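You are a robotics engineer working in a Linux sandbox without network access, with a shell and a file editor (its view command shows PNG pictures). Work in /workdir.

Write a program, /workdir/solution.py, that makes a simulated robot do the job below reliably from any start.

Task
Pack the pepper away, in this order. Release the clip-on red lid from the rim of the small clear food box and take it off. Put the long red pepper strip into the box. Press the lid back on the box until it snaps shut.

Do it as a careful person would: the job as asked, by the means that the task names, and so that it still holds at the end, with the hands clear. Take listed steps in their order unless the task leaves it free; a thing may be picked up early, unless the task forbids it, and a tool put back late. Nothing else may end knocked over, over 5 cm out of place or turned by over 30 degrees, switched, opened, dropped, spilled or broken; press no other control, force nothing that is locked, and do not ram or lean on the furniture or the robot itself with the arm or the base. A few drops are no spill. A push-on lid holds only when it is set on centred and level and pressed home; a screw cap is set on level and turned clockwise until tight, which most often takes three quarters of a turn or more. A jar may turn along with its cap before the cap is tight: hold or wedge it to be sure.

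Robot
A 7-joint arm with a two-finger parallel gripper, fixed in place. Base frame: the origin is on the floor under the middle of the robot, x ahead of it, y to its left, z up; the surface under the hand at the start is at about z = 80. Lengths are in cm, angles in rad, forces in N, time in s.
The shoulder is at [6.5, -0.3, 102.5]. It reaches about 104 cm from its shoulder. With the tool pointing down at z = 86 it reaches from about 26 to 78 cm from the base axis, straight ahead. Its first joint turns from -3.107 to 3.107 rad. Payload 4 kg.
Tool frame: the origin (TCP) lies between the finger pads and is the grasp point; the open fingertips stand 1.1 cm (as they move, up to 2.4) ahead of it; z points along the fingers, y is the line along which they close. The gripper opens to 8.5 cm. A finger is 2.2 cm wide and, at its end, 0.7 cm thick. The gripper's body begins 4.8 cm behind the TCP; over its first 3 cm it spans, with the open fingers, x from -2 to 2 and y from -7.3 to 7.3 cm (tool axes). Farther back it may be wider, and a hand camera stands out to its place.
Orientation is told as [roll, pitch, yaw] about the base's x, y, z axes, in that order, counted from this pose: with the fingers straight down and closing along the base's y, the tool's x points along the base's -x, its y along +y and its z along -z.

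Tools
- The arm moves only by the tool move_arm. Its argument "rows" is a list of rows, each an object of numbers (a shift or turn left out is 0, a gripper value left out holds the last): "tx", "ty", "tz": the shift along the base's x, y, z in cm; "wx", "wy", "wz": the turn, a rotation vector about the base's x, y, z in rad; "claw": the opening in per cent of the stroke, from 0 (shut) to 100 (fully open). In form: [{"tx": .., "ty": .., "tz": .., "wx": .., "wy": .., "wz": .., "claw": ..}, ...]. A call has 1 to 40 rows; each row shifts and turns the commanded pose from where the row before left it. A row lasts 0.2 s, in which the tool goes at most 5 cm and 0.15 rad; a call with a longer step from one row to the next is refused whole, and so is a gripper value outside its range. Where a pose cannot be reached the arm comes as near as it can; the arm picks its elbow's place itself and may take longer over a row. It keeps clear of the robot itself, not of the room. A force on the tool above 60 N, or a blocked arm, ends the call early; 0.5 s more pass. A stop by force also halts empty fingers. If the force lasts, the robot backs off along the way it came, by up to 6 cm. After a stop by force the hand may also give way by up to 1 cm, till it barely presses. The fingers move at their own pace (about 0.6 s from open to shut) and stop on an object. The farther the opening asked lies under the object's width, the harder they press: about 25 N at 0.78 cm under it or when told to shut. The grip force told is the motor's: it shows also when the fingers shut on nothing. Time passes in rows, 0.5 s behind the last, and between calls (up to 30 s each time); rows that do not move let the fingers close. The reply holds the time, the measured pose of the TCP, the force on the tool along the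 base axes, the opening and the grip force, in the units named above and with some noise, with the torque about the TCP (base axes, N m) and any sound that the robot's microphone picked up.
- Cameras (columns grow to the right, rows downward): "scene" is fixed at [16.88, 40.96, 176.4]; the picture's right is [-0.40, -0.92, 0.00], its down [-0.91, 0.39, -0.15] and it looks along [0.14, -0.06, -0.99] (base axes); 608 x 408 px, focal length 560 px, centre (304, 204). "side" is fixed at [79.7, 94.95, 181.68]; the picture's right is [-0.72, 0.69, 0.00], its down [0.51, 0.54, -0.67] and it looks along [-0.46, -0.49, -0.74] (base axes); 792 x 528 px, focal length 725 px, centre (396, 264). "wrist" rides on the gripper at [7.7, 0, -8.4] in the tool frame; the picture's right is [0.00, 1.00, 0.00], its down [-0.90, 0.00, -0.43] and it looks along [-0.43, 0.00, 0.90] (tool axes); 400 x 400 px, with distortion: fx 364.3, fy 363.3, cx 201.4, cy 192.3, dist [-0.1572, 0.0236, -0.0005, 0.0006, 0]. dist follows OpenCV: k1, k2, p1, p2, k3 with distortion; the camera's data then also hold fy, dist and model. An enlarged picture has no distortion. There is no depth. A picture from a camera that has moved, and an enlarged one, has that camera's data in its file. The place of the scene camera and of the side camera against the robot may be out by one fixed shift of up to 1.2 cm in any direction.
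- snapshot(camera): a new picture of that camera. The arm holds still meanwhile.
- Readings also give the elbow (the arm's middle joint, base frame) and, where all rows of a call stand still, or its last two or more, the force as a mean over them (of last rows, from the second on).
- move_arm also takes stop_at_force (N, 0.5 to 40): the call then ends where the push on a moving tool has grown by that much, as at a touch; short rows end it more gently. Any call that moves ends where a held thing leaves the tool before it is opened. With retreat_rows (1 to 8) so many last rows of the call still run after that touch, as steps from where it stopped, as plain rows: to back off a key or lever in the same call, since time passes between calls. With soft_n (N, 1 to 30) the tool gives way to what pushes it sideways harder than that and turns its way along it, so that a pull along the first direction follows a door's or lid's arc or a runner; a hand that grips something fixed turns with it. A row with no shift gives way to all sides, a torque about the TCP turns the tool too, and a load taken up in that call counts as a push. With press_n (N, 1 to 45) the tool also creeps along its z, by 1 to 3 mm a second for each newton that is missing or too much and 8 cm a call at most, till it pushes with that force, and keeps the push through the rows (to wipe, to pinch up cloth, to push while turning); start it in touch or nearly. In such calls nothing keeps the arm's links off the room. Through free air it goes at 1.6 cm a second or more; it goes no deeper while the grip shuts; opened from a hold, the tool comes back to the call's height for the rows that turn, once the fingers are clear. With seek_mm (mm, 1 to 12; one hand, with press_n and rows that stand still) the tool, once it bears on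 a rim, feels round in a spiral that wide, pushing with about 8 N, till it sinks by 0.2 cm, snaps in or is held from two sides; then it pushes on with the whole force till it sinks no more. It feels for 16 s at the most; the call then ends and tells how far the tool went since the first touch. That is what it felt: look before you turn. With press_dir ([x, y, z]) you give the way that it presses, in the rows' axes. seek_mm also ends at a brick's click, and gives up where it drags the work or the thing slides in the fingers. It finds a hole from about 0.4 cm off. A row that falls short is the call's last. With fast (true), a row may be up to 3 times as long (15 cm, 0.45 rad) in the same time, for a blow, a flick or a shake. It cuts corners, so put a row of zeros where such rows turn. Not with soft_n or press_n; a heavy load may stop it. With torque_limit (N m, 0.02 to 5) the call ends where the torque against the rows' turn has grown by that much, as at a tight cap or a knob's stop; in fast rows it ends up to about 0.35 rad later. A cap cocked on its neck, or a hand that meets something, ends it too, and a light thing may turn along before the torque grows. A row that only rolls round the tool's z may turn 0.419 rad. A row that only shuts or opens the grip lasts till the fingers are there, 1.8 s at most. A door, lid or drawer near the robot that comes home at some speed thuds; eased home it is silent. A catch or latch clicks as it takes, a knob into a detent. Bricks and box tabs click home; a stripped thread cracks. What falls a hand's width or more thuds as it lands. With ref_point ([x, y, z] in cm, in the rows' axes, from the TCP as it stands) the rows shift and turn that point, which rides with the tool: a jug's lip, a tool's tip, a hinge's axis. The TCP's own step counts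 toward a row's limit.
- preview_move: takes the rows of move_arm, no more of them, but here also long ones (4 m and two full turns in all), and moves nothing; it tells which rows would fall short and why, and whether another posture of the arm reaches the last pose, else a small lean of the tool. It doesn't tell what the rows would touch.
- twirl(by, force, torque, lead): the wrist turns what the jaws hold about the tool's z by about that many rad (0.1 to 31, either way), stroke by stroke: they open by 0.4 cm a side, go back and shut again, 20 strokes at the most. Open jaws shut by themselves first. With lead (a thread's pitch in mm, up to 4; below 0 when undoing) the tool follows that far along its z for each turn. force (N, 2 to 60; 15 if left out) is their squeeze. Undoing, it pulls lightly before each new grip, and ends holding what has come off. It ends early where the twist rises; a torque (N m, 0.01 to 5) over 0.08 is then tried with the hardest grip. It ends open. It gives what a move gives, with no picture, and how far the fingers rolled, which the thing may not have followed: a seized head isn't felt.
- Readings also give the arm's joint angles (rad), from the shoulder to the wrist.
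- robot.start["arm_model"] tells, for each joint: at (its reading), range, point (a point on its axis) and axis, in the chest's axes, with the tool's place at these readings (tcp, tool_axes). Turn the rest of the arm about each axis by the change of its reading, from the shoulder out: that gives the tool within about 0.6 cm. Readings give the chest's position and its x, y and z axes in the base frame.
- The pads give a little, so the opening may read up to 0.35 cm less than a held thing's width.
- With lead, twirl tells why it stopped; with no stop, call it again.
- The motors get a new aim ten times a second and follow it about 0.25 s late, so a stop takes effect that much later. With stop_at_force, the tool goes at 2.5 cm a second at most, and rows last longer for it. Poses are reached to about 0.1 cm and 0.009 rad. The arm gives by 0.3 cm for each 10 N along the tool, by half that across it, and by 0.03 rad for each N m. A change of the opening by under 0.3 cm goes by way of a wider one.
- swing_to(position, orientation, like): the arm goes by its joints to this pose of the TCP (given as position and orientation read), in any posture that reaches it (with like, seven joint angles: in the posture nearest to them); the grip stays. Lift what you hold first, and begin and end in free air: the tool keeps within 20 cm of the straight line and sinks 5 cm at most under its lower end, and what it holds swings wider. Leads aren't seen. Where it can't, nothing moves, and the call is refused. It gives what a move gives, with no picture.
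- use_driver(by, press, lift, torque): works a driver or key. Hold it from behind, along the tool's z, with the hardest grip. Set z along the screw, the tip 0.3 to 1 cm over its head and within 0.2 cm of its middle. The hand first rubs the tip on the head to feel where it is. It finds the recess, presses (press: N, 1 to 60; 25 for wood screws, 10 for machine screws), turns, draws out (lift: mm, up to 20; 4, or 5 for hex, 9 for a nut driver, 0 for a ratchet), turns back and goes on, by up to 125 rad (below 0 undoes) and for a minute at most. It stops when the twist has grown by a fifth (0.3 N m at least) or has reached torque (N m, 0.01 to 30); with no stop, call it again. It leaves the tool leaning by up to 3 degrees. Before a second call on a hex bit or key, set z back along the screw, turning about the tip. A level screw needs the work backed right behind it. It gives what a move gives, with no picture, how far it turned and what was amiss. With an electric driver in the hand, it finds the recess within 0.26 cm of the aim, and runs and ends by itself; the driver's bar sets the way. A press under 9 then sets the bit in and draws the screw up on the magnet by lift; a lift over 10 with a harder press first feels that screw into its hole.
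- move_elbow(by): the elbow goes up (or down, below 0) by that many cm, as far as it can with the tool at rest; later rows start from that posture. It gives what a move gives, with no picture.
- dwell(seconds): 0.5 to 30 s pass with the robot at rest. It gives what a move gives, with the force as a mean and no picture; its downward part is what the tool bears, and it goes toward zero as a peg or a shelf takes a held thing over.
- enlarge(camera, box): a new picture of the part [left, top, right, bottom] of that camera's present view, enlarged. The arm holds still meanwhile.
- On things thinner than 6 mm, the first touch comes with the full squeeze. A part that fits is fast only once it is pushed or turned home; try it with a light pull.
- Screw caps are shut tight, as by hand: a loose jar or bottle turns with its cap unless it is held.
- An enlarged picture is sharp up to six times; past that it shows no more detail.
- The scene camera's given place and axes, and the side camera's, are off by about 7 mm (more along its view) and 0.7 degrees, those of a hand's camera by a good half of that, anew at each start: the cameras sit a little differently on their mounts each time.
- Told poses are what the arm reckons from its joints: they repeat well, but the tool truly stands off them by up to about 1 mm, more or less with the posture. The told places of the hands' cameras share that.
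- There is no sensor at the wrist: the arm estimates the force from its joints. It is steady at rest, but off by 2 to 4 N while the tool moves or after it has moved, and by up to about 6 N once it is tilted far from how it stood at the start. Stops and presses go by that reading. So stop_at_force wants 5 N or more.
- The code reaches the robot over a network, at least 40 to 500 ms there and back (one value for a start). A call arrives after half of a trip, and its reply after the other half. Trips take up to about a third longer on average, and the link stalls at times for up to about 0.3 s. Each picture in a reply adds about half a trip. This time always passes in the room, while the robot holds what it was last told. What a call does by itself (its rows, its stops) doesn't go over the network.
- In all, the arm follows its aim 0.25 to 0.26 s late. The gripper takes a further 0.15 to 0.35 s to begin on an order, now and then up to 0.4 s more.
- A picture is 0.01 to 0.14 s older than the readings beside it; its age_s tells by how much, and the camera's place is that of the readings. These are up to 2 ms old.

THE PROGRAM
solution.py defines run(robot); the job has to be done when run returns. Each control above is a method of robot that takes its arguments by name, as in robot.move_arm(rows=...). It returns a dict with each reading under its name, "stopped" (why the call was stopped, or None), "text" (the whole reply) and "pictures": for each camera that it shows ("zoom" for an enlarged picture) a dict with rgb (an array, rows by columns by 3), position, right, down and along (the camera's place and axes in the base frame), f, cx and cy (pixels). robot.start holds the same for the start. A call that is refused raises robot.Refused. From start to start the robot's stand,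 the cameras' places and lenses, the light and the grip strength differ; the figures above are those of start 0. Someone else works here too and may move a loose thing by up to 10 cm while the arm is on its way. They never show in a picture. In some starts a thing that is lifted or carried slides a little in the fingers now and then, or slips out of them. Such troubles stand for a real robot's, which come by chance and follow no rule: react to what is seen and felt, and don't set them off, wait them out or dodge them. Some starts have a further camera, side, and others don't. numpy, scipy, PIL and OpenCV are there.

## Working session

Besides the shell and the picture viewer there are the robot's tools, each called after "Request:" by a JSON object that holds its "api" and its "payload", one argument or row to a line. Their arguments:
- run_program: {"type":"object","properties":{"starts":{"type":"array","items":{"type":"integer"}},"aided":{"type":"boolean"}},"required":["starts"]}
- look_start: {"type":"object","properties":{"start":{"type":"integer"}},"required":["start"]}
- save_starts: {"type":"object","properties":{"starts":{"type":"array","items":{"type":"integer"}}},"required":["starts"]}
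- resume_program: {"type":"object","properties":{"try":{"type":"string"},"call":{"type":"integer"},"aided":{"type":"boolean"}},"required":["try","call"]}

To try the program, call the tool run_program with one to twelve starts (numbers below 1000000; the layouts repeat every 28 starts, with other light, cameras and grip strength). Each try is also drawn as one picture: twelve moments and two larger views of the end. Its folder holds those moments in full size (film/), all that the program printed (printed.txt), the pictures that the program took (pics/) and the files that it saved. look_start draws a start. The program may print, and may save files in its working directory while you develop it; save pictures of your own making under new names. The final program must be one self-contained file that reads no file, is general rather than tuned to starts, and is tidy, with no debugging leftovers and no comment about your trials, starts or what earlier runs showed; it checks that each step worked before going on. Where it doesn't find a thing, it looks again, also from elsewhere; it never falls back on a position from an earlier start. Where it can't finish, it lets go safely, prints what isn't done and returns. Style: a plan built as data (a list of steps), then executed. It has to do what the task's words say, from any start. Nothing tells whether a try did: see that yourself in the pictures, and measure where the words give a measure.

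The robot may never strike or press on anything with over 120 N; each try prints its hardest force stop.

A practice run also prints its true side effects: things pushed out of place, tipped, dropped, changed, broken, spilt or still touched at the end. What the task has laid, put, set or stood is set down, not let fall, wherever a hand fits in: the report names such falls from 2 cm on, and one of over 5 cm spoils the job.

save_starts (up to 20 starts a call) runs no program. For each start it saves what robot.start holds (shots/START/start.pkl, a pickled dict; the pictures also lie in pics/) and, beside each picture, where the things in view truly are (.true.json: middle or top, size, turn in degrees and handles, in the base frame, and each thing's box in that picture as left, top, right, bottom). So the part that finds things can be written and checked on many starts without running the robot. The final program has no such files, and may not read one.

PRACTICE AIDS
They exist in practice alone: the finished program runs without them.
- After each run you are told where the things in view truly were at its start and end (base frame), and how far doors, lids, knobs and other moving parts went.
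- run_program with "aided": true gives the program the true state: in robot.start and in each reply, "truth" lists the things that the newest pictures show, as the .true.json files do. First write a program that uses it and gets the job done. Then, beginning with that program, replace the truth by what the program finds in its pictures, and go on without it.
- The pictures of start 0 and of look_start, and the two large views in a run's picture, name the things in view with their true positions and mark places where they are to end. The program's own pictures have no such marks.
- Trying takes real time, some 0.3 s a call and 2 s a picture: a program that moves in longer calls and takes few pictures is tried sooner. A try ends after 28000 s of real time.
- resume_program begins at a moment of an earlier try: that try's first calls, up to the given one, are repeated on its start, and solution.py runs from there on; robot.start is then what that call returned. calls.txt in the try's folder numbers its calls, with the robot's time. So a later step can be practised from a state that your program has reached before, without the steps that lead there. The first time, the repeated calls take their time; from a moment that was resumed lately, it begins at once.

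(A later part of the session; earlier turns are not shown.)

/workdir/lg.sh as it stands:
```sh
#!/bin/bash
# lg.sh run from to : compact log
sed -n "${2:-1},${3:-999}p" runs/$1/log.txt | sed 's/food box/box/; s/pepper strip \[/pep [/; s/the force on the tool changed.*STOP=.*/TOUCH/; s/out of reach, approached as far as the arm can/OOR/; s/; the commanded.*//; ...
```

Request:
{"api": "run_program", "payload": {
  "starts": [1,7,4,0,5,2,3,9,10,6,8,11],
  "aided": true
}}

```text
start 1: the program ran to its end; ended at 267 s after 157 calls; force stops 0; side effects: cup mince tipped; cup mince was pushed out of place; picture: runs/033_start1/film.png
truly, at the start (base frame, cm): food box middle [22.6, 53.7, 83.0], turned -45.0 degrees; pepper strip middle [54.5, 48.9, 81.2], turned -45.0 degrees; lid middle [22.6, 53.7, 85.9], turned -45.0 degrees
truly, at the end (base frame, cm): food box middle [21.7, 53.5, 83.0], turned -45.0 degrees; pepper strip middle [21.8, 53.4, 81.2], turned -50.0 degrees; lid middle [21.7, 53.5, 85.9], turned -46.0 degrees; chicken morsel middle [41.0, 69.7, 86.1]; mince cup middle [43.6, 66.9, 85.2], turned -44.0 degrees; minced chicken middle [41.5, 68.8, 83.2]; stove knob middle [30.6, 83.0, 84.0], turned to 0.0 degrees (shut 0.0, open 170.0); starch cup middle [49.8, 76.0, 83.8], turned -53.0 degrees; gas can lever middle [26.4, 88.3, 85.4], slid to 0.0 (shut 0.0, open 2.4); chopping board middle [62.2, 48.2, 80.2], turned -45.0 degrees; carrot piece middle [62.9, 40.4, 81.8], turned -45.0 degrees
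truly, parts that move: utensil drawer slides from 0 (shut) to 330 (open) mm: 0 at the start, 0 to 0 on the way, 0 at the end; stove knob turns from 0 (shut) to 170 (open) degrees: 0 at the start, 0 to 0 on the way, 0 at the end; gas can lever slides from 0 (shut) to 24 (open) mm: 0 at the start, 0 to 0 on the way, 0 at the end; gas can cover turns from 0 (shut) to 108 (open) degrees: -0 at the start, -0 to -0 on the way, -0 at the end; kitchen timer dial turns from 0 (shut) to 355 (open) degrees: 0 at the start, 0 to 0 on the way, 0 at the end
FAULT {'putpep': ('lid', 0, -7.3, 0)}
INJECTED

start 7: the program ran to its end; ended at 298 s after 131 calls; force stops 0; side effects: none; picture: runs/033_start7/film.png
truly, at the start (base frame, cm): food box middle [44.0, 27.0, 83.0], turned -90.0 degrees; pepper strip middle [63.1, 1.0, 81.2], turned -90.0 degrees; lid middle [44.0, 27.0, 85.9], turned -90.0 degrees; minced chicken middle [63.4, 25.2, 82.0]; mince cup middle [65.7, 23.4, 83.8], turned -72.0 degrees; chicken morsel middle [66.7, 28.2, 82.1]; utensil drawer middle [46.3, 11.6, 70.2], slid to 0.0 (shut 0.0, open 33.0); carrot piece middle [63.0, -11.0, 81.8], turned -90.0 degrees; chopping board middle [68.0, -4.9, 80.2], turned -90.0 degrees; starch cup middle [78.8, 23.6, 83.8], turned -99.0 degrees
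truly, at the end (base frame, cm): food box middle [43.1, 27.4, 83.0], turned -90.0 degrees; pepper strip middle [43.0, 27.0, 81.2], turned -88.0 degrees; lid middle [43.1, 27.4, 85.9], turned -90.0 degrees; minced chicken middle [63.4, 25.2, 82.0]; mince cup middle [65.7, 23.4, 83.8], turned -72.0 degrees; chicken morsel middle [66.7, 28.2, 82.1]; utensil drawer middle [46.3, 11.6, 70.2], slid to 0.0 (shut 0.0, open 33.0); stove knob middle [70.3, 42.0, 84.0], turned to 0.0 degrees (shut 0.0, open 170.0); starch cup middle [78.8, 23.6, 83.8], turned -99.0 degrees; gas can lever middle [71.2, 48.7, 85.4], slid to 0.0 (shut 0.0, open 2.4); chopping board middle [68.0, -4.9, 80.2], turned -90.0 degrees; carrot piece middle [63.0, -11.0, 81.8], turned -90.0 degrees
truly, parts that move: utensil drawer slides from 0 (shut) to 330 (open) mm: 0 at the start, 0 to 0 on the way, 0 at the end; stove knob turns from 0 (shut) to 170 (open) degrees: 0 at the start, 0 to 0 on the way, 0 at the end; gas can lever slides from 0 (shut) to 24 (open) mm: 0 at the start, 0 to 0 on the way, 0 at the end; gas can cover turns from 0 (shut) to 108 (open) degrees: -0 at the start, -0 to -0 on the way, -0 at the end; kitchen timer dial turns from 0 (shut) to 355 (open) degrees: 0 at the start, 0 to 0 on the way, 0 at the end; linen drawer slides from 0 (shut) to 330 (open) mm: 0 at the start, 0 to 0 on the way, 0 at the end
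FAULT {'putpep': ('box', -16, 0, 1.57)}
INJECTED

start 4: the program ran to its end; ended at 277 s after 155 calls; force stops 0; side effects: none; picture: runs/033_start4/film.png
truly, at the start (base frame, cm): food box middle [19.1, 50.2, 83.0], turned -45.0 degrees; pepper strip middle [50.9, 45.3, 81.2], turned -45.0 degrees; lid middle [19.1, 50.2, 85.9], turned -45.0 degrees
truly, at the end (base frame, cm): food box middle [18.6, 50.2, 83.0], turned -45.0 degrees; pepper strip middle [18.0, 49.4, 81.1], turned 140.0 degrees; lid middle [18.6, 50.2, 85.9], turned -45.0 degrees; minced chicken middle [34.1, 62.7, 82.0]; mince cup middle [36.9, 63.1, 83.8], turned -27.0 degrees; chicken morsel middle [34.3, 67.1, 82.1]; utensil drawer middle [31.6, 41.0, 70.2], slid to 0.0 (shut 0.0, open 33.0); stove knob middle [27.1, 79.4, 84.0], turned to 0.0 degrees (shut 0.0, open 170.0); starch cup middle [46.1, 72.4, 83.8], turned -54.0 degrees; gas can lever middle [22.9, 84.8, 85.4], slid to 0.0 (shut 0.0, open 2.4); chopping board middle [58.6, 44.7, 80.2], turned -45.0 degrees; carrot piece middle [59.4, 36.8, 81.8], turned -45.0 degrees
truly, parts that move: stove knob turns from 0 (shut) to 170 (open) degrees: 0 at the start, 0 to 0 on the way, 0 at the end; gas can lever slides from 0 (shut) to 24 (open) mm: 0 at the start, 0 to 0 on the way, 0 at the end; utensil drawer slides from 0 (shut) to 330 (open) mm: 0 at the start, 0 to 0 on the way, 0 at the end; gas can cover turns from 0 (shut) to 108 (open) degrees: -0 at the start, -0 to -0 on the way, -0 at the end; kitchen timer dial turns from 0 (shut) to 355 (open) degrees: 0 at the start, 0 to 0 on the way, 0 at the end
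FAULT {'putpep': ('lid', 3, 1, 1.3)}
INJECTED
Trying to set the lid on the box: stopped in row 6: the held thing left the tool; the commanded pose is now the measured one

start 0: the program ran to its end; ended at 270 s after 128 calls; force stops 0; side effects: none; picture: runs/033_start0/film.png
truly, at the start (base frame, cm): food box middle [19.1, 50.2, 83.0], turned -45.0 degrees; pepper strip middle [50.9, 45.3, 81.2], turned -45.0 degrees; lid middle [19.1, 50.2, 85.9], turned -45.0 degrees; utensil drawer middle [31.6, 41.0, 70.2], slid to 0.0 (shut 0.0, open 33.0)
truly, at the end (base frame, cm): food box middle [18.9, 50.6, 83.0], turned -43.0 degrees; pepper strip middle [18.5, 50.3, 81.2], turned -51.0 degrees; lid middle [18.9, 50.6, 85.9], turned -44.0 degrees; minced chicken middle [34.1, 62.7, 82.0]; mince cup middle [36.9, 63.1, 83.8], turned -27.0 degrees; chicken morsel middle [34.3, 67.1, 82.1]; utensil drawer middle [31.6, 41.0, 70.2], slid to 0.0 (shut 0.0, open 33.0); stove knob middle [27.1, 79.4, 84.0], turned to 0.0 degrees (shut 0.0, open 170.0); starch cup middle [46.1, 72.4, 83.8], turned -54.0 degrees; gas can lever middle [22.9, 84.8, 85.4], slid to 0.0 (shut 0.0, open 2.4); chopping board middle [58.6, 44.7, 80.2], turned -45.0 degrees; carrot piece middle [59.4, 36.8, 81.8], turned -45.0 degrees; gas can cover middle [37.0, 88.0, 86.7], turned to -0.0 degrees (shut 0.0, open 108.0)
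truly, parts that move: utensil drawer slides from 0 (shut) to 330 (open) mm: 0 at the start, 0 to 0 on the way, 0 at the end; stove knob turns from 0 (shut) to 170 (open) degrees: 0 at the start, 0 to 0 on the way, 0 at the end; gas can lever slides from 0 (shut) to 24 (open) mm: 0 at the start, 0 to 0 on the way, 0 at the end; gas can cover turns from 0 (shut) to 108 (open) degrees: -0 at the start, -0 to -0 on the way, -0 at the end; kitchen timer dial turns from 0 (shut) to 355 (open) degrees: 0 at the start, 0 to 0 on the way, 0 at the end; linen drawer slides from 0 (shut) to 330 (open) mm: 0 at the start, 0 to 0 on the way, 0 at the end
FAULT {'putpep': ('box', 0, 9.2, 0)}
INJECTED

start 5: the program ran to its end; ended at 507 s after 267 calls; force stops 0; side effects: none; picture: runs/033_start5/film.png
truly, at the start (base frame, cm): food box middle [22.6, 53.7, 83.0], turned -45.0 degrees; pepper strip middle [54.5, 48.9, 81.2], turned -45.0 degrees; kitchen timer dial middle [74.2, 21.2, 84.8], turned to 0.0 degrees (shut 0.0, open 355.0); carrot piece middle [62.9, 40.4, 81.8], turned -45.0 degrees; kitchen timer middle [74.2, 21.2, 81.7], turned -35.0 degrees
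truly, at the end (base frame, cm): food box middle [22.5, 54.0, 83.0], turned -45.0 degrees; pepper strip middle [65.2, 61.3, 81.2], turned -37.0 degrees; chopping board middle [62.7, 49.2, 80.2], turned -48.0 degrees; carrot piece middle [63.1, 41.4, 81.8], turned -48.0 degrees; starch cup middle [49.6, 75.9, 83.8], turned -54.0 degrees; utensil tray middle [80.5, 74.7, 80.8], turned -45.0 degrees; slim spatula middle [83.8, 71.1, 80.8], turned -46.0 degrees; mince cup middle [40.5, 66.6, 83.8], turned -27.0 degrees; minced chicken middle [37.6, 66.2, 82.0]; chicken morsel middle [37.8, 70.7, 82.1]; spatula middle [84.8, 77.9, 81.0], turned -47.0 degrees; carrot piece middle [56.5, 88.0, 83.5], turned -36.0 degrees; vegetable cup middle [58.3, 89.7, 83.8], turned -66.0 degrees; salt shaker middle [85.9, 37.2, 84.4], turned -45.0 degrees; spatula middle [87.7, 82.4, 80.9], turned -49.0 degrees; probe thermometer middle [90.5, 82.1, 81.3], turned -49.0 degrees
truly, parts that move: kitchen timer dial turns from 0 (shut) to 355 (open) degrees: 0 at the start, 0 to 0 on the way, 0 at the end; stove knob turns from 0 (shut) to 170 (open) degrees: 0 at the start, 0 to 0 on the way, 0 at the end; gas can lever slides from 0 (shut) to 24 (open) mm: 0 at the start, 0 to 0 on the way, 0 at the end; utensil drawer slides from 0 (shut) to 330 (open) mm: 0 at the start, 0 to 0 on the way, 0 at the end; gas can cover turns from 0 (shut) to 108 (open) degrees: -0 at the start, -0 to -0 on the way, -0 at the end; linen drawer slides from 0 (shut) to 330 (open) mm: 0 at the start, 0 to 0 on the way, 0 at the end
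s now the measured one
Trying to put the pepper strip into the box: stopped in row 4: the held thing left the tool; the commanded pose is now the measured one
Trying to put the pepper strip into the box: the fingers missed the pepper strip
Trying to put the pepper strip into the box: the fingers missed the pepper strip
Trying to put the pepper strip into the box: the fingers missed the pepper strip
Trying to put the pepper strip into the box: the hand cannot reach its place
Not done: put the pepper strip into the box
Not done: set the lid on the box
Not done: press the lid until it snaps shut

start 2: the program ran to its end; ended at 227 s after 127 calls; force stops 0; side effects: none; picture: runs/033_start2/film.png
truly, at the start (base frame, cm): food box middle [15.5, 53.7, 83.0], turned -45.0 degrees; pepper strip middle [47.4, 48.8, 81.2], turned -45.0 degrees; lid middle [15.5, 53.7, 85.9], turned -45.0 degrees; utensil drawer middle [28.1, 44.5, 70.2], slid to 0.0 (shut 0.0, open 33.0)
truly, at the end (base frame, cm): food box middle [14.6, 53.6, 83.0], turned -46.0 degrees; pepper strip middle [14.6, 53.6, 81.2], turned -50.0 degrees; lid middle [14.6, 53.6, 85.9], turned -46.0 degrees; minced chicken middle [30.5, 66.2, 82.0]; mince cup middle [33.4, 66.6, 83.8], turned -27.0 degrees; chicken morsel middle [30.8, 70.7, 82.1]; utensil drawer middle [28.1, 44.5, 70.2], slid to 0.0 (shut 0.0, open 33.0); stove knob middle [23.5, 83.0, 84.0], turned to 0.0 degrees (shut 0.0, open 170.0); starch cup middle [42.5, 75.9, 83.8], turned -54.0 degrees; gas can lever middle [19.4, 88.3, 85.4], slid to 0.0 (shut 0.0, open 2.4); chopping board middle [55.1, 48.2, 80.2], turned -45.0 degrees; carrot piece middle [55.8, 40.4, 81.8], turned -45.0 degrees
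truly, parts that move: utensil drawer slides from 0 (shut) to 330 (open) mm: 0 at the start, 0 to 0 on the way, 0 at the end; stove knob turns from 0 (shut) to 170 (open) degrees: 0 at the start, 0 to 0 on the way, 0 at the end; gas can lever slides from 0 (shut) to 24 (open) mm: 0 at the start, 0 to 0 on the way, 0 at the end; cutlery drawer slides from 0 (shut) to 330 (open) mm: 0 at the start, 0 to 0 on the way, 0 at the end; gas can cover turns from 0 (shut) to 108 (open) degrees: -0 at the start, -0 to -0 on the way, -0 at the end
FAULT {'putpep': ('pep', -3, 0, 1.5, 85.5, -0.9)}
INJECTED

start 3: the program ran to its end; ended at 234 s after 127 calls; force stops 0; side effects: none; picture: runs/033_start3/film.png
truly, at the start (base frame, cm): food box middle [44.0, 27.0, 83.0], turned -90.0 degrees; pepper strip middle [63.1, 1.0, 81.2], turned -90.0 degrees; kitchen timer dial middle [57.5, -32.5, 84.8], turned to 0.0 degrees (shut 0.0, open 355.0); carrot piece middle [63.0, -11.0, 81.8], turned -90.0 degrees; kitchen timer middle [57.5, -32.5, 81.7], turned -80.0 degrees; chopping board middle [68.0, -4.9, 80.2], turned -90.0 degrees
truly, at the end (base frame, cm): food box middle [43.3, 27.3, 83.0], turned -90.0 degrees; pepper strip middle [43.5, 27.2, 81.2], turned -93.0 degrees; lid middle [43.3, 27.3, 86.1], turned -90.0 degrees; minced chicken middle [63.4, 25.2, 82.0]; mince cup middle [65.7, 23.4, 83.8], turned -72.0 degrees; chicken morsel middle [66.7, 28.2, 82.1]; utensil drawer middle [46.3, 11.6, 70.2], slid to 0.0 (shut 0.0, open 33.0); stove knob middle [70.3, 42.0, 84.0], turned to 0.0 degrees (shut 0.0, open 170.0); starch cup middle [78.8, 23.6, 83.8], turned -99.0 degrees; gas can lever middle [71.2, 48.7, 85.4], slid to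 0.0 (shut 0.0, open 2.4); chopping board middle [68.0, -4.9, 80.2], turned -90.0 degrees; carrot piece middle [63.0, -11.0, 81.8], turned -90.0 degrees
truly, parts that move: kitchen timer dial turns from 0 (shut) to 355 (open) degrees: 0 at the start, 0 to 0 on the way, 0 at the end; stove knob turns from 0 (shut) to 170 (open) degrees: 0 at the start, 0 to 0 on the way, 0 at the end; gas can lever slides from 0 (shut) to 24 (open) mm: 0 at the start, 0 to 0 on the way, 0 at the end; utensil drawer slides from 0 (shut) to 330 (open) mm: 0 at the start, 0 to 0 on the way, 0 at the end; gas can cover turns from 0 (shut) to 108 (open) degrees: -0 at the start, -0 to -0 on the way, -0 at the end; linen drawer slides from 0 (shut) to 330 (open) mm: 0 at the start, 0 to 0 on the way, 0 at the end
FAULT {'putpep': ('pep', 0, 0, 1.5, 86, 0.8)}
INJECTED

start 9: the program ran to its end; ended at 462 s after 216 calls; force stops 0; side effects: none; picture: runs/033_start9/film.png
truly, at the start (base frame, cm): food box middle [22.6, 53.7, 83.0], turned -45.0 degrees; pepper strip middle [54.5, 48.8, 81.2], turned -45.0 degrees; lid middle [22.6, 53.7, 85.9], turned -45.0 degrees
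truly, at the end (base frame, cm): food box middle [21.7, 53.8, 83.0], turned -45.0 degrees; pepper strip middle [21.4, 53.2, 81.2], turned -55.0 degrees; lid middle [21.7, 53.8, 85.9], turned -45.0 degrees; minced chicken middle [37.6, 66.2, 82.0]; mince cup middle [40.5, 66.6, 83.8], turned -27.0 degrees; chicken morsel middle [37.9, 70.6, 82.1]; stove knob middle [30.6, 83.0, 84.0], turned to 0.0 degrees (shut 0.0, open 170.0); starch cup middle [49.6, 75.9, 83.8], turned -54.0 degrees; gas can lever middle [26.5, 88.3, 85.4], slid to 0.0 (shut 0.0, open 2.4); chopping board middle [62.2, 48.2, 80.2], turned -45.0 degrees; carrot piece middle [62.9, 40.3, 81.8], turned -45.0 degrees
truly, parts that move: stove knob turns from 0 (shut) to 170 (open) degrees: 0 at the start, 0 to 0 on the way, 0 at the end; gas can lever slides from 0 (shut) to 24 (open) mm: 0 at the start, 0 to 0 on the way, 0 at the end; utensil drawer slides from 0 (shut) to 330 (open) mm: 0 at the start, 0 to 0 on the way, 0 at the end; gas can cover turns from 0 (shut) to 108 (open) degrees: -0 at the start, -0 to -0 on the way, -0 at the end; kitchen timer dial turns from 0 (shut) to 355 (open) degrees: 0 at the start, 0 to 0 on the way, 0 at the end
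FAULT {'putlid': (-11, 1, 0.1, 86)}
Trying to set the lid on the box: injected
Trying to take the lid off: it did not work
Trying to take the lid off: it did not work
Trying to take the lid off: it did not work
Trying to take the lid off: it did not work
Trying to take the lid off: it did not work
Trying to take the lid off: it did not work
Trying to take the lid off: it did not work

start 10: the program ran to its end; ended at 741 s after 467 calls; force stops 0; side effects: none; picture: runs/033_start10/film.png
truly, at the start (base frame, cm): food box middle [15.5, 53.7, 83.0], turned -45.0 degrees; pepper strip middle [47.4, 48.8, 81.2], turned -45.0 degrees; lid middle [15.5, 53.7, 85.9], turned -45.0 degrees; utensil drawer middle [28.1, 44.5, 70.2], slid to 0.0 (shut 0.0, open 33.0)
truly, at the end (base frame, cm): food box middle [15.5, 53.9, 83.0], turned -45.0 degrees; pepper strip middle [15.6, 53.8, 81.2], turned -45.0 degrees; lid middle [17.8, 66.9, 84.9], turned -23.0 degrees; mince cup middle [33.4, 66.6, 83.8], turned -27.0 degrees; minced chicken middle [30.6, 66.2, 82.0]; chicken morsel middle [30.8, 70.7, 82.1]; stove knob middle [23.5, 83.0, 84.0], turned to 0.0 degrees (shut 0.0, open 170.0); gas can lever middle [19.4, 88.3, 85.4], slid to 0.0 (shut 0.0, open 2.4); starch cup middle [42.5, 75.9, 83.8], turned -54.0 degrees; gas can cover middle [33.5, 91.6, 86.7], turned to -0.0 degrees (shut 0.0, open 108.0); butane can middle [33.2, 92.4, 84.4], turned -45.0 degrees; utensil drawer middle [28.1, 44.5, 70.2], slid to 0.0 (shut 0.0, open 33.0); enamel pot middle [15.1, 102.8, 94.0], turned 177.0 degrees; portable gas stove middle [25.2, 98.8, 85.2], turned -45.0 degrees; cutlery drawer middle [-4.4, 77.0, 70.2], slid to 0.0 (shut 0.0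, open 33.0); chopping board middle [55.1, 48.2, 80.2], turned -45.0 degrees
truly, parts that move: utensil drawer slides from 0 (shut) to 330 (open) mm: 0 at the start, 0 to 0 on the way, 0 at the end; stove knob turns from 0 (shut) to 170 (open) degrees: 0 at the start, 0 to 0 on the way, 0 at the end; gas can lever slides from 0 (shut) to 24 (open) mm: 0 at the start, 0 to 0 on the way, 0 at the end; gas can cover turns from 0 (shut) to 108 (open) degrees: -0 at the start, -0 to -0 on the way, -0 at the end; cutlery drawer slides from 0 (shut) to 330 (open) mm: 0 at the start, 0 to 0 on the way, 0 at the end; kitchen timer dial turns from 0 (shut) to 355 (open) degrees: 0 at the start, 0 to 0 on the way, 0 at the end; linen drawer slides from 0 (shut) to 330 (open) mm: 0 at the start, 0 to 0 on the way, 0 at the end; kitchen scale tare button slides from 0 (shut) to 2 (open) mm: -0 at the start, -0 to -0 on the way, -0 at the end
ke the lid off: the lid is nowhere to be seen
Trying to take the lid off: the lid is nowhere to be seen
Trying to take the lid off: the lid is nowhere to be seen
Trying to take the lid off: the lid is nowhere to be seen
Trying to take the lid off: the lid is nowhere to be seen
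Trying to take the lid off: the lid is nowhere to be seen
Trying to take the lid off: the lid is nowhere to be seen
Trying to take the lid off: the lid is nowhere to be seen
Not done: take the lid off
Not done: put the pepper strip into the box
Not done: set the lid on the box
Not done: press the lid until it snaps shut

start 6: the program ran to its end; ended at 455 s after 197 calls; force stops 0; side effects: none; picture: runs/033_start6/film.png
truly, at the start (base frame, cm): food box middle [15.5, 53.7, 83.0], turned -45.0 degrees; pepper strip middle [47.4, 48.8, 81.2], turned -45.0 degrees; carrot piece middle [55.8, 40.4, 81.8], turned -45.0 degrees; kitchen timer dial middle [67.2, 21.2, 84.8], turned to 0.0 degrees (shut 0.0, open 355.0); kitchen timer middle [67.2, 21.2, 81.7], turned -35.0 degrees; chopping board middle [55.1, 48.2, 80.2], turned -45.0 degrees; salt shaker middle [78.8, 37.2, 84.4], turned -45.0 degrees; linen drawer middle [60.5, 12.1, 70.2], slid to 0.0 (shut 0.0, open 33.0)
truly, at the end (base frame, cm): food box middle [14.8, 53.7, 83.0], turned -46.0 degrees; pepper strip middle [14.9, 53.5, 81.2], turned -48.0 degrees; lid middle [19.3, 58.3, 84.1], turned -45.0 degrees; minced chicken middle [32.4, 68.5, 82.1]; mince cup middle [35.4, 69.4, 83.8], turned -22.0 degrees; chicken morsel middle [33.3, 73.6, 81.6]; stove knob middle [23.5, 83.0, 84.0], turned to 0.0 degrees (shut 0.0, open 170.0); utensil drawer middle [28.1, 44.5, 70.2], slid to 0.0 (shut 0.0, open 33.0); starch cup middle [43.6, 77.4, 83.8], turned -62.0 degrees; chopping board middle [55.1, 48.2, 80.2], turned -45.0 degrees; gas can cover middle [33.5, 91.6, 86.7], turned to -0.0 degrees (shut 0.0, open 108.0); ladle middle [24.8, 95.7, 97.1], turned -73.0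 degrees; carrot piece middle [55.8, 40.4, 81.8], turned -45.0 degrees; butane can middle [33.2, 92.4, 84.4], turned -45.0 degrees; cutlery drawer middle [-4.4, 77.0, 70.2], slid to 0.0 (shut 0.0, open 33.0); carrot piece middle [49.4, 88.0, 83.5], turned -36.0 degrees
truly, parts that move: kitchen timer dial turns from 0 (shut) to 355 (open) degrees: 0 at the start, 0 to 0 on the way, 0 at the end; linen drawer slides from 0 (shut) to 330 (open) mm: 0 at the start, 0 to 0 on the way, 0 at the end; stove knob turns from 0 (shut) to 170 (open) degrees: 0 at the start, 0 to 0 on the way, 0 at the end; utensil drawer slides from 0 (shut) to 330 (open) mm: 0 at the start, 0 to 0 on the way, 0 at the end; gas can cover turns from 0 (shut) to 108 (open) degrees: -0 at the start, -0 to -0 on the way, -0 at the end; cutlery drawer slides from 0 (shut) to 330 (open) mm: 0 at the start, 0 to 0 on the way, 0 at the end
x: injected
Trying to take the lid off: it did not work
Trying to take the lid off: it did not work
Trying to take the lid off: it did not work
Trying to take the lid off: it did not work
Trying to take the lid off: it did not work
Trying to take the lid off: it did not work
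Trying to take the lid off: it did not work
Trying to take the lid off: it did not work
Trying to take the lid off: it did not work
Trying to take the lid off: it did not work
Not done: take the lid off
Not done: put the pepper strip into the box
Not done: set the lid on the box
Not done: press the lid until it snaps shut

start 8: the program ran to its end; ended at 461 s after 229 calls; force stops 0; side effects: none; picture: runs/033_start8/film.png
truly, at the start (base frame, cm): food box middle [19.1, 50.2, 83.0], turned -45.0 degrees; pepper strip middle [51.0, 45.3, 81.2], turned -45.0 degrees; lid middle [19.1, 50.2, 85.9], turned -45.0 degrees
truly, at the end (base frame, cm): food box middle [19.7, 51.1, 83.0], turned -40.0 degrees; pepper strip middle [20.0, 51.1, 81.2], turned -40.0 degrees; lid middle [19.7, 51.1, 85.9], turned -40.0 degrees; minced chicken middle [34.1, 62.7, 82.0]; mince cup middle [37.0, 63.1, 83.8], turned -27.0 degrees; chicken morsel middle [34.3, 67.1, 82.1]; utensil drawer middle [31.6, 41.0, 70.2], slid to 0.0 (shut 0.0, open 33.0); stove knob middle [27.1, 79.4, 84.0], turned to 0.0 degrees (shut 0.0, open 170.0); starch cup middle [46.1, 72.4, 83.8], turned -54.0 degrees; gas can lever middle [22.9, 84.8, 85.4], slid to 0.0 (shut 0.0, open 2.4); chopping board middle [58.6, 44.6, 80.2], turned -45.0 degrees; carrot piece middle [59.4, 36.8, 81.8], turned -45.0 degrees; gas can cover middle [37.1, 88.0, 86.7], turned to -0.0 degrees (shut 0.0, open 108.0); ladle middle [28.4, 92.1, 97.1], turned -73.0 degrees
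truly, parts that move: stove knob turns from 0 (shut) to 170 (open) degrees: 0 at the start, 0 to 0 on the way, 0 at the end; utensil drawer slides from 0 (shut) to 330 (open) mm: 0 at the start, 0 to 0 on the way, 0 at the end; gas can lever slides from 0 (shut) to 24 (open) mm: 0 at the start, 0 to 0 on the way, 0 at the end; gas can cover turns from 0 (shut) to 108 (open) degrees: -0 at the start, -0 to -0 on the way, -0 at the end; kitchen timer dial turns from 0 (shut) to 355 (open) degrees: 0 at the start, 0 to 0 on the way, 0 at the end; linen drawer slides from 0 (shut) to 330 (open) mm: 0 at the start, 0 to 0 on the way, 0 at the end
FAULT {'putlid': (0, 5.8, 0, 86)}
Trying to set the lid on the box: injected
Trying to take the lid off: it did not work
Trying to take the lid off: it did not work
Trying to take the lid off: it did not work
Trying to take the lid off: it did not work
Trying to take the lid off: it did not work
Trying to set the lid on the box: the lid catches on its way onto the rim

start 11: the program ran to its end; ended at 432 s after 225 calls; force stops 0; side effects: food box was pushed out of place; picture: runs/033_start11/film.png
truly, at the start (base frame, cm): food box middle [44.0, 27.0, 83.0], turned -90.0 degrees; pepper strip middle [63.1, 1.0, 81.2], turned -90.0 degrees; kitchen timer dial middle [57.5, -32.5, 84.8], turned to 0.0 degrees (shut 0.0, open 355.0); carrot piece middle [63.0, -11.0, 81.8], turned -90.0 degrees; kitchen timer middle [57.5, -32.5, 81.7], turned -80.0 degrees; chopping board middle [68.0, -4.9, 80.2], turned -90.0 degrees; salt shaker middle [77.0, -29.5, 84.4], turned -90.0 degrees
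truly, at the end (base frame, cm): food box middle [49.5, 37.3, 83.0], turned -104.0 degrees; pepper strip middle [49.7, 36.3, 81.2], turned -106.0 degrees; lid middle [49.0, 51.9, 84.5], turned -84.0 degrees; gas can lever middle [71.1, 48.7, 85.4], slid to 0.0 (shut 0.0, open 2.4); stove knob middle [70.3, 42.0, 84.0], turned to 0.0 degrees (shut 0.0, open 170.0); ladle middle [80.2, 50.1, 97.1], turned -118.0 degrees; chicken morsel middle [66.7, 28.2, 82.1]; minced chicken middle [63.4, 25.2, 82.0]; mince cup middle [65.7, 23.4, 83.8], turned -72.0 degrees; enamel pot middle [78.4, 61.9, 94.0], turned 132.0 degrees; portable gas stove middle [82.7, 52.1, 85.2], turned -90.0 degrees; gas can cover middle [83.4, 41.0, 86.7], turned to -0.0 degrees (shut 0.0, open 108.0); butane can middle [83.8, 41.8, 84.4], turned -90.0 degrees; starch cup middle [78.8, 23.6, 83.8], turned -99.0 degrees
truly, parts that move: kitchen timer dial turns from 0 (shut) to 355 (open) degrees: 0 at the start, 0 to 0 on the way, 0 at the end; stove knob turns from 0 (shut) to 170 (open) degrees: 0 at the start, 0 to 0 on the way, 0 at the end; gas can lever slides from 0 (shut) to 24 (open) mm: 0 at the start, 0 to 0 on the way, 0 at the end; gas can cover turns from 0 (shut) to 108 (open) degrees: -0 at the start, -0 to -0 on the way, -0 at the end
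x: injected
Trying to take the lid off: it did not work
Trying to take the lid off: it did not work
Trying to take the lid off: it did not work
Trying to take the lid off: it did not work
Trying to take the lid off: it did not work
Trying to take the lid off: it did not work
Trying to take the lid off: it did not work
Trying to take the lid off: it did not work
Trying to take the lid off: it did not work
Trying to take the lid off: it did not work
Not done: take the lid off
Not done: put the pepper strip into the box
Not done: set the lid on the box
Not done: press the lid until it snaps shut
```

```bash
cd /workdir; n=$(grep -n INJECTED runs/033_start1/log.txt | cut -d: -f1); ./lg.sh 033_start1 $((n)) $((n+34)) 135; echo ----; for s in 9 10 6 11; do n=$(grep -n injected runs/033_start$s/log.txt | cut -d: -f1); echo "== $s"; ./lg.sh 033_start$s $n 999 400 | grep -v "surveyed\|unclipped\|lid_is_off" | sed 's/ j\[[^]]*\]//; s/| pep [^|]*//' | cut -c1-125 | head -16 | tail -12; done
```

```text
INJECTED
  #74 t=137 n21 p[38.0,37.47,95.2] o[-0.0,0.45,-2.27] F[-1,2,0] w8.53/0.0 j[0.9,0.3,0.0,2.0,-0.0,0.4,0.1]  
  #75 wrist box [22.4,54.0,83.0] y-45.0 t0 | pep [39.4,40.5,80.8] y-49.0 t14 | lid [34.4,34.3,81.8] y-46.0 t0
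  #76 t=142 n21 p[35.11,40.96,118.99] o[0.0,0.44,-0.8] F[-2,0,-1] w8.53/0.1 j[0.5,0.5,-0.4,0.9,-0.3,1.8,1.4]  
  #77 wrist box [22.4,54.0,83.0] y-45.0 t0 | pep [39.4,40.5,80.8] y-49.0 t14 | lid [34.4,34.3,81.8] y-46.0 t0
    > free_place [33.08,62.41,81.8,2.34,0.0,-0.0]
  #78 t=144 n10 p[37.24,32.54,96.32] o[0.0,0.44,-0.78] F[-2,0,-1] w8.53/0.0 j[0.3,0.5,-0.4,1.6,-0.3,1.2,1.9]  
  #79 wrist box [22.4,54.0,83.0] y-45.0 t0 | pep [39.4,40.5,80.8] y-49.0 t14 | lid [34.4,34.3,81.8] y-46.0 t0
    > fit_lid [34.37,34.32,81.79,2.34,-0.01,0.0] 1.00
  #80 t=147 n7 p[41.72,26.75,93.64] o[0.0,0.0,-0.8] F[-2,0,0] w5.83/0.1 j[0.5,0.4,-0.2,1.7,0.1,1.0,1.6]  
  #81 t=148 n4 p[41.79,26.69,87.87] o[0.0,-0.0,-0.8] F[-2,0,0] w5.83/0.1 j[0.5,0.5,-0.2,1.8,0.1,0.9,1.6]  
  #82 wrist box [22.4,54.0,83.0] y-45.0 t0 | pep [39.4,40.5,80.8] y-49.0 t14 | lid [34.4,34.3,81.8] y-46.0 t0
  #83 t=151 n13 p[41.75,26.7,82.36] o[-0.0,0.0,-0.8] F[-1,1,0] w5.83/0.0 j[0.5,0.6,-0.2,1.8,0.2,0.7,1.6]  
  #84 t=153 n4 p[40.78,27.77,82.37] o[-0.0,0.0,-0.8] F[-1,1,-1] w5.83/0.0 j[0.6,0.6,-0.2,1.8,0.2,0.7,1.5]  
  #85 t=154 n3 p[40.78,27.76,82.39] o[-0.0,0.0,-0.8] F[-1,1,-1] w4.99/31.4 j[0.6,0.6,-0.2,1.8,0.2,0.7,1.5]  
  #86 wrist box [22.4,54.0,83.0] y-45.0 t0 | pep [39.4,40.5,80.8] y-49.0 t14 | lid [34.4,34.3,81.8] y-46.0 t0
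    > seen_hold [9.13,0.01,-0.44,-0.01,-0.0,0.0]
  #87 t=156 n7 p[40.78,27.79,84.87] o[-0.0,0.0,-0.8] F[0,0,-2] w4.99/31.8 j[0.6,0.6,-0.2,1.8,0.1,0.8,1.6]  
  #88 wrist box [22.4,54.0,83.0] y-45.0 t0 | pep [39.4,40.5,80.8] y-49.0 t14 | lid [34.4,34.3,84.3] y-46.0 t0
    > seen_hold [9.13,-0.01,-0.44,-0.01,-0.01,0.0]
  #89 t=158 n6 p[40.81,27.76,90.6] o[0.0,0.12,-0.8] F[-2,0,-2] w4.99/31.1 j[0.4,0.5,-0.3,1.7,0.0,1.0,1.7]  
  #90 wrist box [22.4,54.0,83.0] y-45.0 t0 | pep [39.4,40.5,80.8] y-49.0 t14 | lid [34.4,34.3,91.1] y-46.0 t7
    > seen_hold [9.15,0.02,-0.45,-0.01,-0.01,0.01]
  #91 t=162 n16 p[39.41,55.85,90.57] o[0.0,0.12,-0.8] F[-1,0,-2] w4.99/31.7 j[0.9,0.9,-0.2,0.9,0.1,1.3,1.3]  
  #92 wrist box [22.4,54.0,83.0] y-45.0 t0 | pep [39.4,40.5,80.8] y-49.0 t14 | lid [33.0,62.4,91.1] y-46.0 t7
    > seen_hold [9.1,0.0,-0.43,-0.01,-0.01,0.01]
  #93 t=164 n7 p[39.49,55.82,83.68] o[0.0,0.0,-0.79] F[-1,1,-1] w4.99/31.6 j[1.0,1.0,-0.2,0.9,0.1,1.2,1.3]  
  #94 wrist box [22.4,54.0,83.0] y-45.0 t0 | pep [39.4,40.5,80.8] y-49.0 t14 | lid [33.3,62.0,86.2] y-45.0 t21
    > seen_hold [10.09,-0.1,1.01,-0.02,-0.02,0.01]
  #95 t=166 n3 p[40.25,55.19,82.31] o[-0.02,-0.0,-0.78] F[-2,2,1] w4.99/31.4 j[1.0,1.0,-0.2,0.9,0.1,1.2,1.3]  
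  #96 wrist box [22.4,54.0,83.0] y-45.0 t0 | pep [39.4,40.5,80.8] y-49.0 t14 | lid [34.1,61.3,84.7] y-45.0 t21
    > seen_hold [10.04,-0.12,1.15,-0.03,-0.03,0.03]
  #97 t=167 n3 p[40.1,55.32,82.31] o[-0.03,-0.03,-0.77] F[-1,1,2] w4.99/31.5 j[1.0,1.1,-0.1,0.9,0.2,1.3,1.3]  
  #98 wrist box [22.4,54.0,83.0] y-45.0 t0 | pep [39.4,40.5,80.8] y-49.0 t14 | lid [33.8,61.5,84.5] y-45.0 t19
    > seen_hold [10.0,-0.11,1.23,-0.03,-0.03,0.05]
----
== 9
  #97 wrist box [22.5,54.0,83.0] y-45.0 t0 | lid [30.0,46.1,84.9] y-41.0 t21
    > fit_box [29.83,43.25,86.1,2.74,0.0,0.0] 0.20
    == take the lid off
  #98 t=171 n21 p[32.8,42.9,91.05] o[0.0,0.0,-2.11] F[0,-1,-1] w0.0/23.8  
  #99 t=177 n35 p[32.95,43.04,86.29] o[0.0,0.0,-2.12] F[2,0,2] w0.0/23.5 stopped in row 27: TOUCH
  #100 t=184 n30 p[36.2,38.22,84.83] o[-0.01,0.01,-2.12] F[-3,2,6] w0.0/23.5  
  #101 t=186 n7 p[36.29,37.99,93.24] o[0.0,0.0,-2.12] F[-1,0,0] w0.0/23.2  
  #102 t=191 n21 p[32.4,43.89,99.24] o[-0.0,0.45,-0.73] F[0,0,-2] w8.51/0.1  
  #103 wrist box [22.5,54.0,83.0] y-45.0 t0 | lid [30.2,45.7,84.8] y-45.0 t21
    > fit_lid [30.12,45.66,84.71,2.35,-0.02,0.35] 0.99
  #104 wrist box [22.5,54.0,83.0] y-45.0 t0 | lid [30.2,45.7,84.8] y-45.0 t21
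    > fit_box [30.31,42.86,86.1,2.7,0.0,0.0] 0.18
== 10
  #101 wrist box [15.5,54.0,83.0] y-45.0 t0 | lid [15.9,63.3,83.8] y-28.0 t40
    > fit_lid [15.94,63.35,83.59,2.64,0.69,-0.01] 0.94
  #102 wrist box [15.5,54.0,83.0] y-45.0 t0 | lid [15.9,63.3,83.8] y-28.0 t40
    > fit_box [15.46,54.02,86.1,2.37,0.0,0.0] 0.37
    == take the lid off
  #103 t=184 n21 p[16.8,65.05,90.14] o[0.0,0.0,-1.73] F[0,0,0] w0.0/34.9  
  #104 t=190 n36 p[16.82,65.17,85.85] o[0.0,0.0,-1.72] F[0,0,0] w0.0/34.8 stopped in row 25: TOUCH
  #105 t=197 n30 p[19.58,70.25,82.34] o[-0.0,0.0,-1.72] F[-3,-4,7] w0.0/34.6  
  #106 t=199 n9 p[19.64,70.11,89.55] o[0.0,0.0,-1.72] F[1,-2,-2] w0.0/34.7 OOR: row 6 (row 6: joint 4 at its end (1 is at  
  #107 t=201 n4 p[19.62,70.03,90.66] o[0.0,0.01,-1.72] F[0,0,2] w0.0/34.5 OOR: row 2 (row 2: joint 4 at its end (1 is at  
  #108 t=205 n18 p[18.76,61.77,98.02] o[0.0,0.44,-0.5] F[-1,0,-1] w8.48/0.0  
  #109 wrist box [15.5,53.9,83.0] y-45.0 t0 | lid [17.8,66.9,84.9] y-23.0 t90
== 6
  #100 wrist box [15.2,54.1,83.0] y-46.0 t0 | lid [19.4,58.8,84.1] y-43.0 t47
    > fit_box [15.27,54.07,86.1,2.33,0.0,0.0] 0.34
    == take the lid off
  #101 t=190 n16 p[20.79,60.11,90.17] o[0.0,0.0,-1.8] F[-1,0,2] w0.0/28.9  
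  #102 t=195 n35 p[20.78,60.17,86.26] o[0.0,0.0,-1.8] F[0,0,3] w0.0/28.7 stopped in row 23: TOUCH
  #103 t=202 n30 p[24.7,64.41,82.36] o[0.0,0.0,-1.81] F[-4,-3,8] w0.0/29.1  
  #104 t=205 n9 p[24.84,64.43,93.24] o[0.0,0.0,-1.8] F[1,-2,0] w0.0/29.1  
  #105 t=209 n16 p[21.85,56.55,98.48] o[0.0,0.44,-0.76] F[1,0,0] w8.52/0.0  
  #106 wrist box [15.1,54.0,83.0] y-46.0 t0 | lid [19.4,58.7,84.1] y-44.0 t47
    > fit_lid [19.51,58.65,84.01,2.37,0.82,-0.0] 0.93
  #107 wrist box [15.1,54.0,83.0] y-46.0 t0 | lid [19.4,58.7,84.1] y-44.0 t47
    > fit_box [15.24,54.04,86.1,2.33,0.0,0.0] 0.31
== 11
  #99 wrist box [43.9,26.7,83.0] y-90.0 t0 | lid [43.9,37.6,84.8] y-91.0 t21
    > fit_box [43.81,25.19,86.1,1.57,0.0,0.0] 0.25
    == take the lid off
  #100 t=178 n12 p[43.83,41.98,93.52] o[-0.0,0.0,-2.3] F[0,-3,3] w0.0/20.2  
  #101 t=179 n3 p[43.83,42.04,91.08] o[0.0,0.0,-2.3] F[0,0,0] w0.0/20.6  
  #102 t=185 n36 p[43.85,42.06,86.38] o[-0.0,-0.0,-2.3] F[-1,-1,2] w0.0/20.4 stopped in row 27: TOUCH
  #103 t=191 n30 p[43.93,48.03,85.33] o[0.0,-0.0,-2.3] F[0,-3,7] w0.0/16.4  
  #104 t=193 n7 p[43.84,48.12,93.33] o[-0.0,0.0,-2.3] F[1,-1,1] w0.0/20.2  
  #105 t=196 n12 p[43.76,34.23,99.12] o[0.0,0.44,-1.58] F[0,-2,1] w8.47/0.1  
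  #106 wrist box [43.9,26.7,83.0] y-90.0 t0 | lid [44.0,40.7,84.5] y-91.0 t19
  #107 t=198 n3 p[43.84,36.68,99.1] o[0.0,0.44,-1.58] F[1,-3,2] w8.47/0.1  
  #108 wrist box [43.9,26.7,83.0] y-90.0 t0 | lid [44.0,40.7,84.5] y-91.0 t19
```

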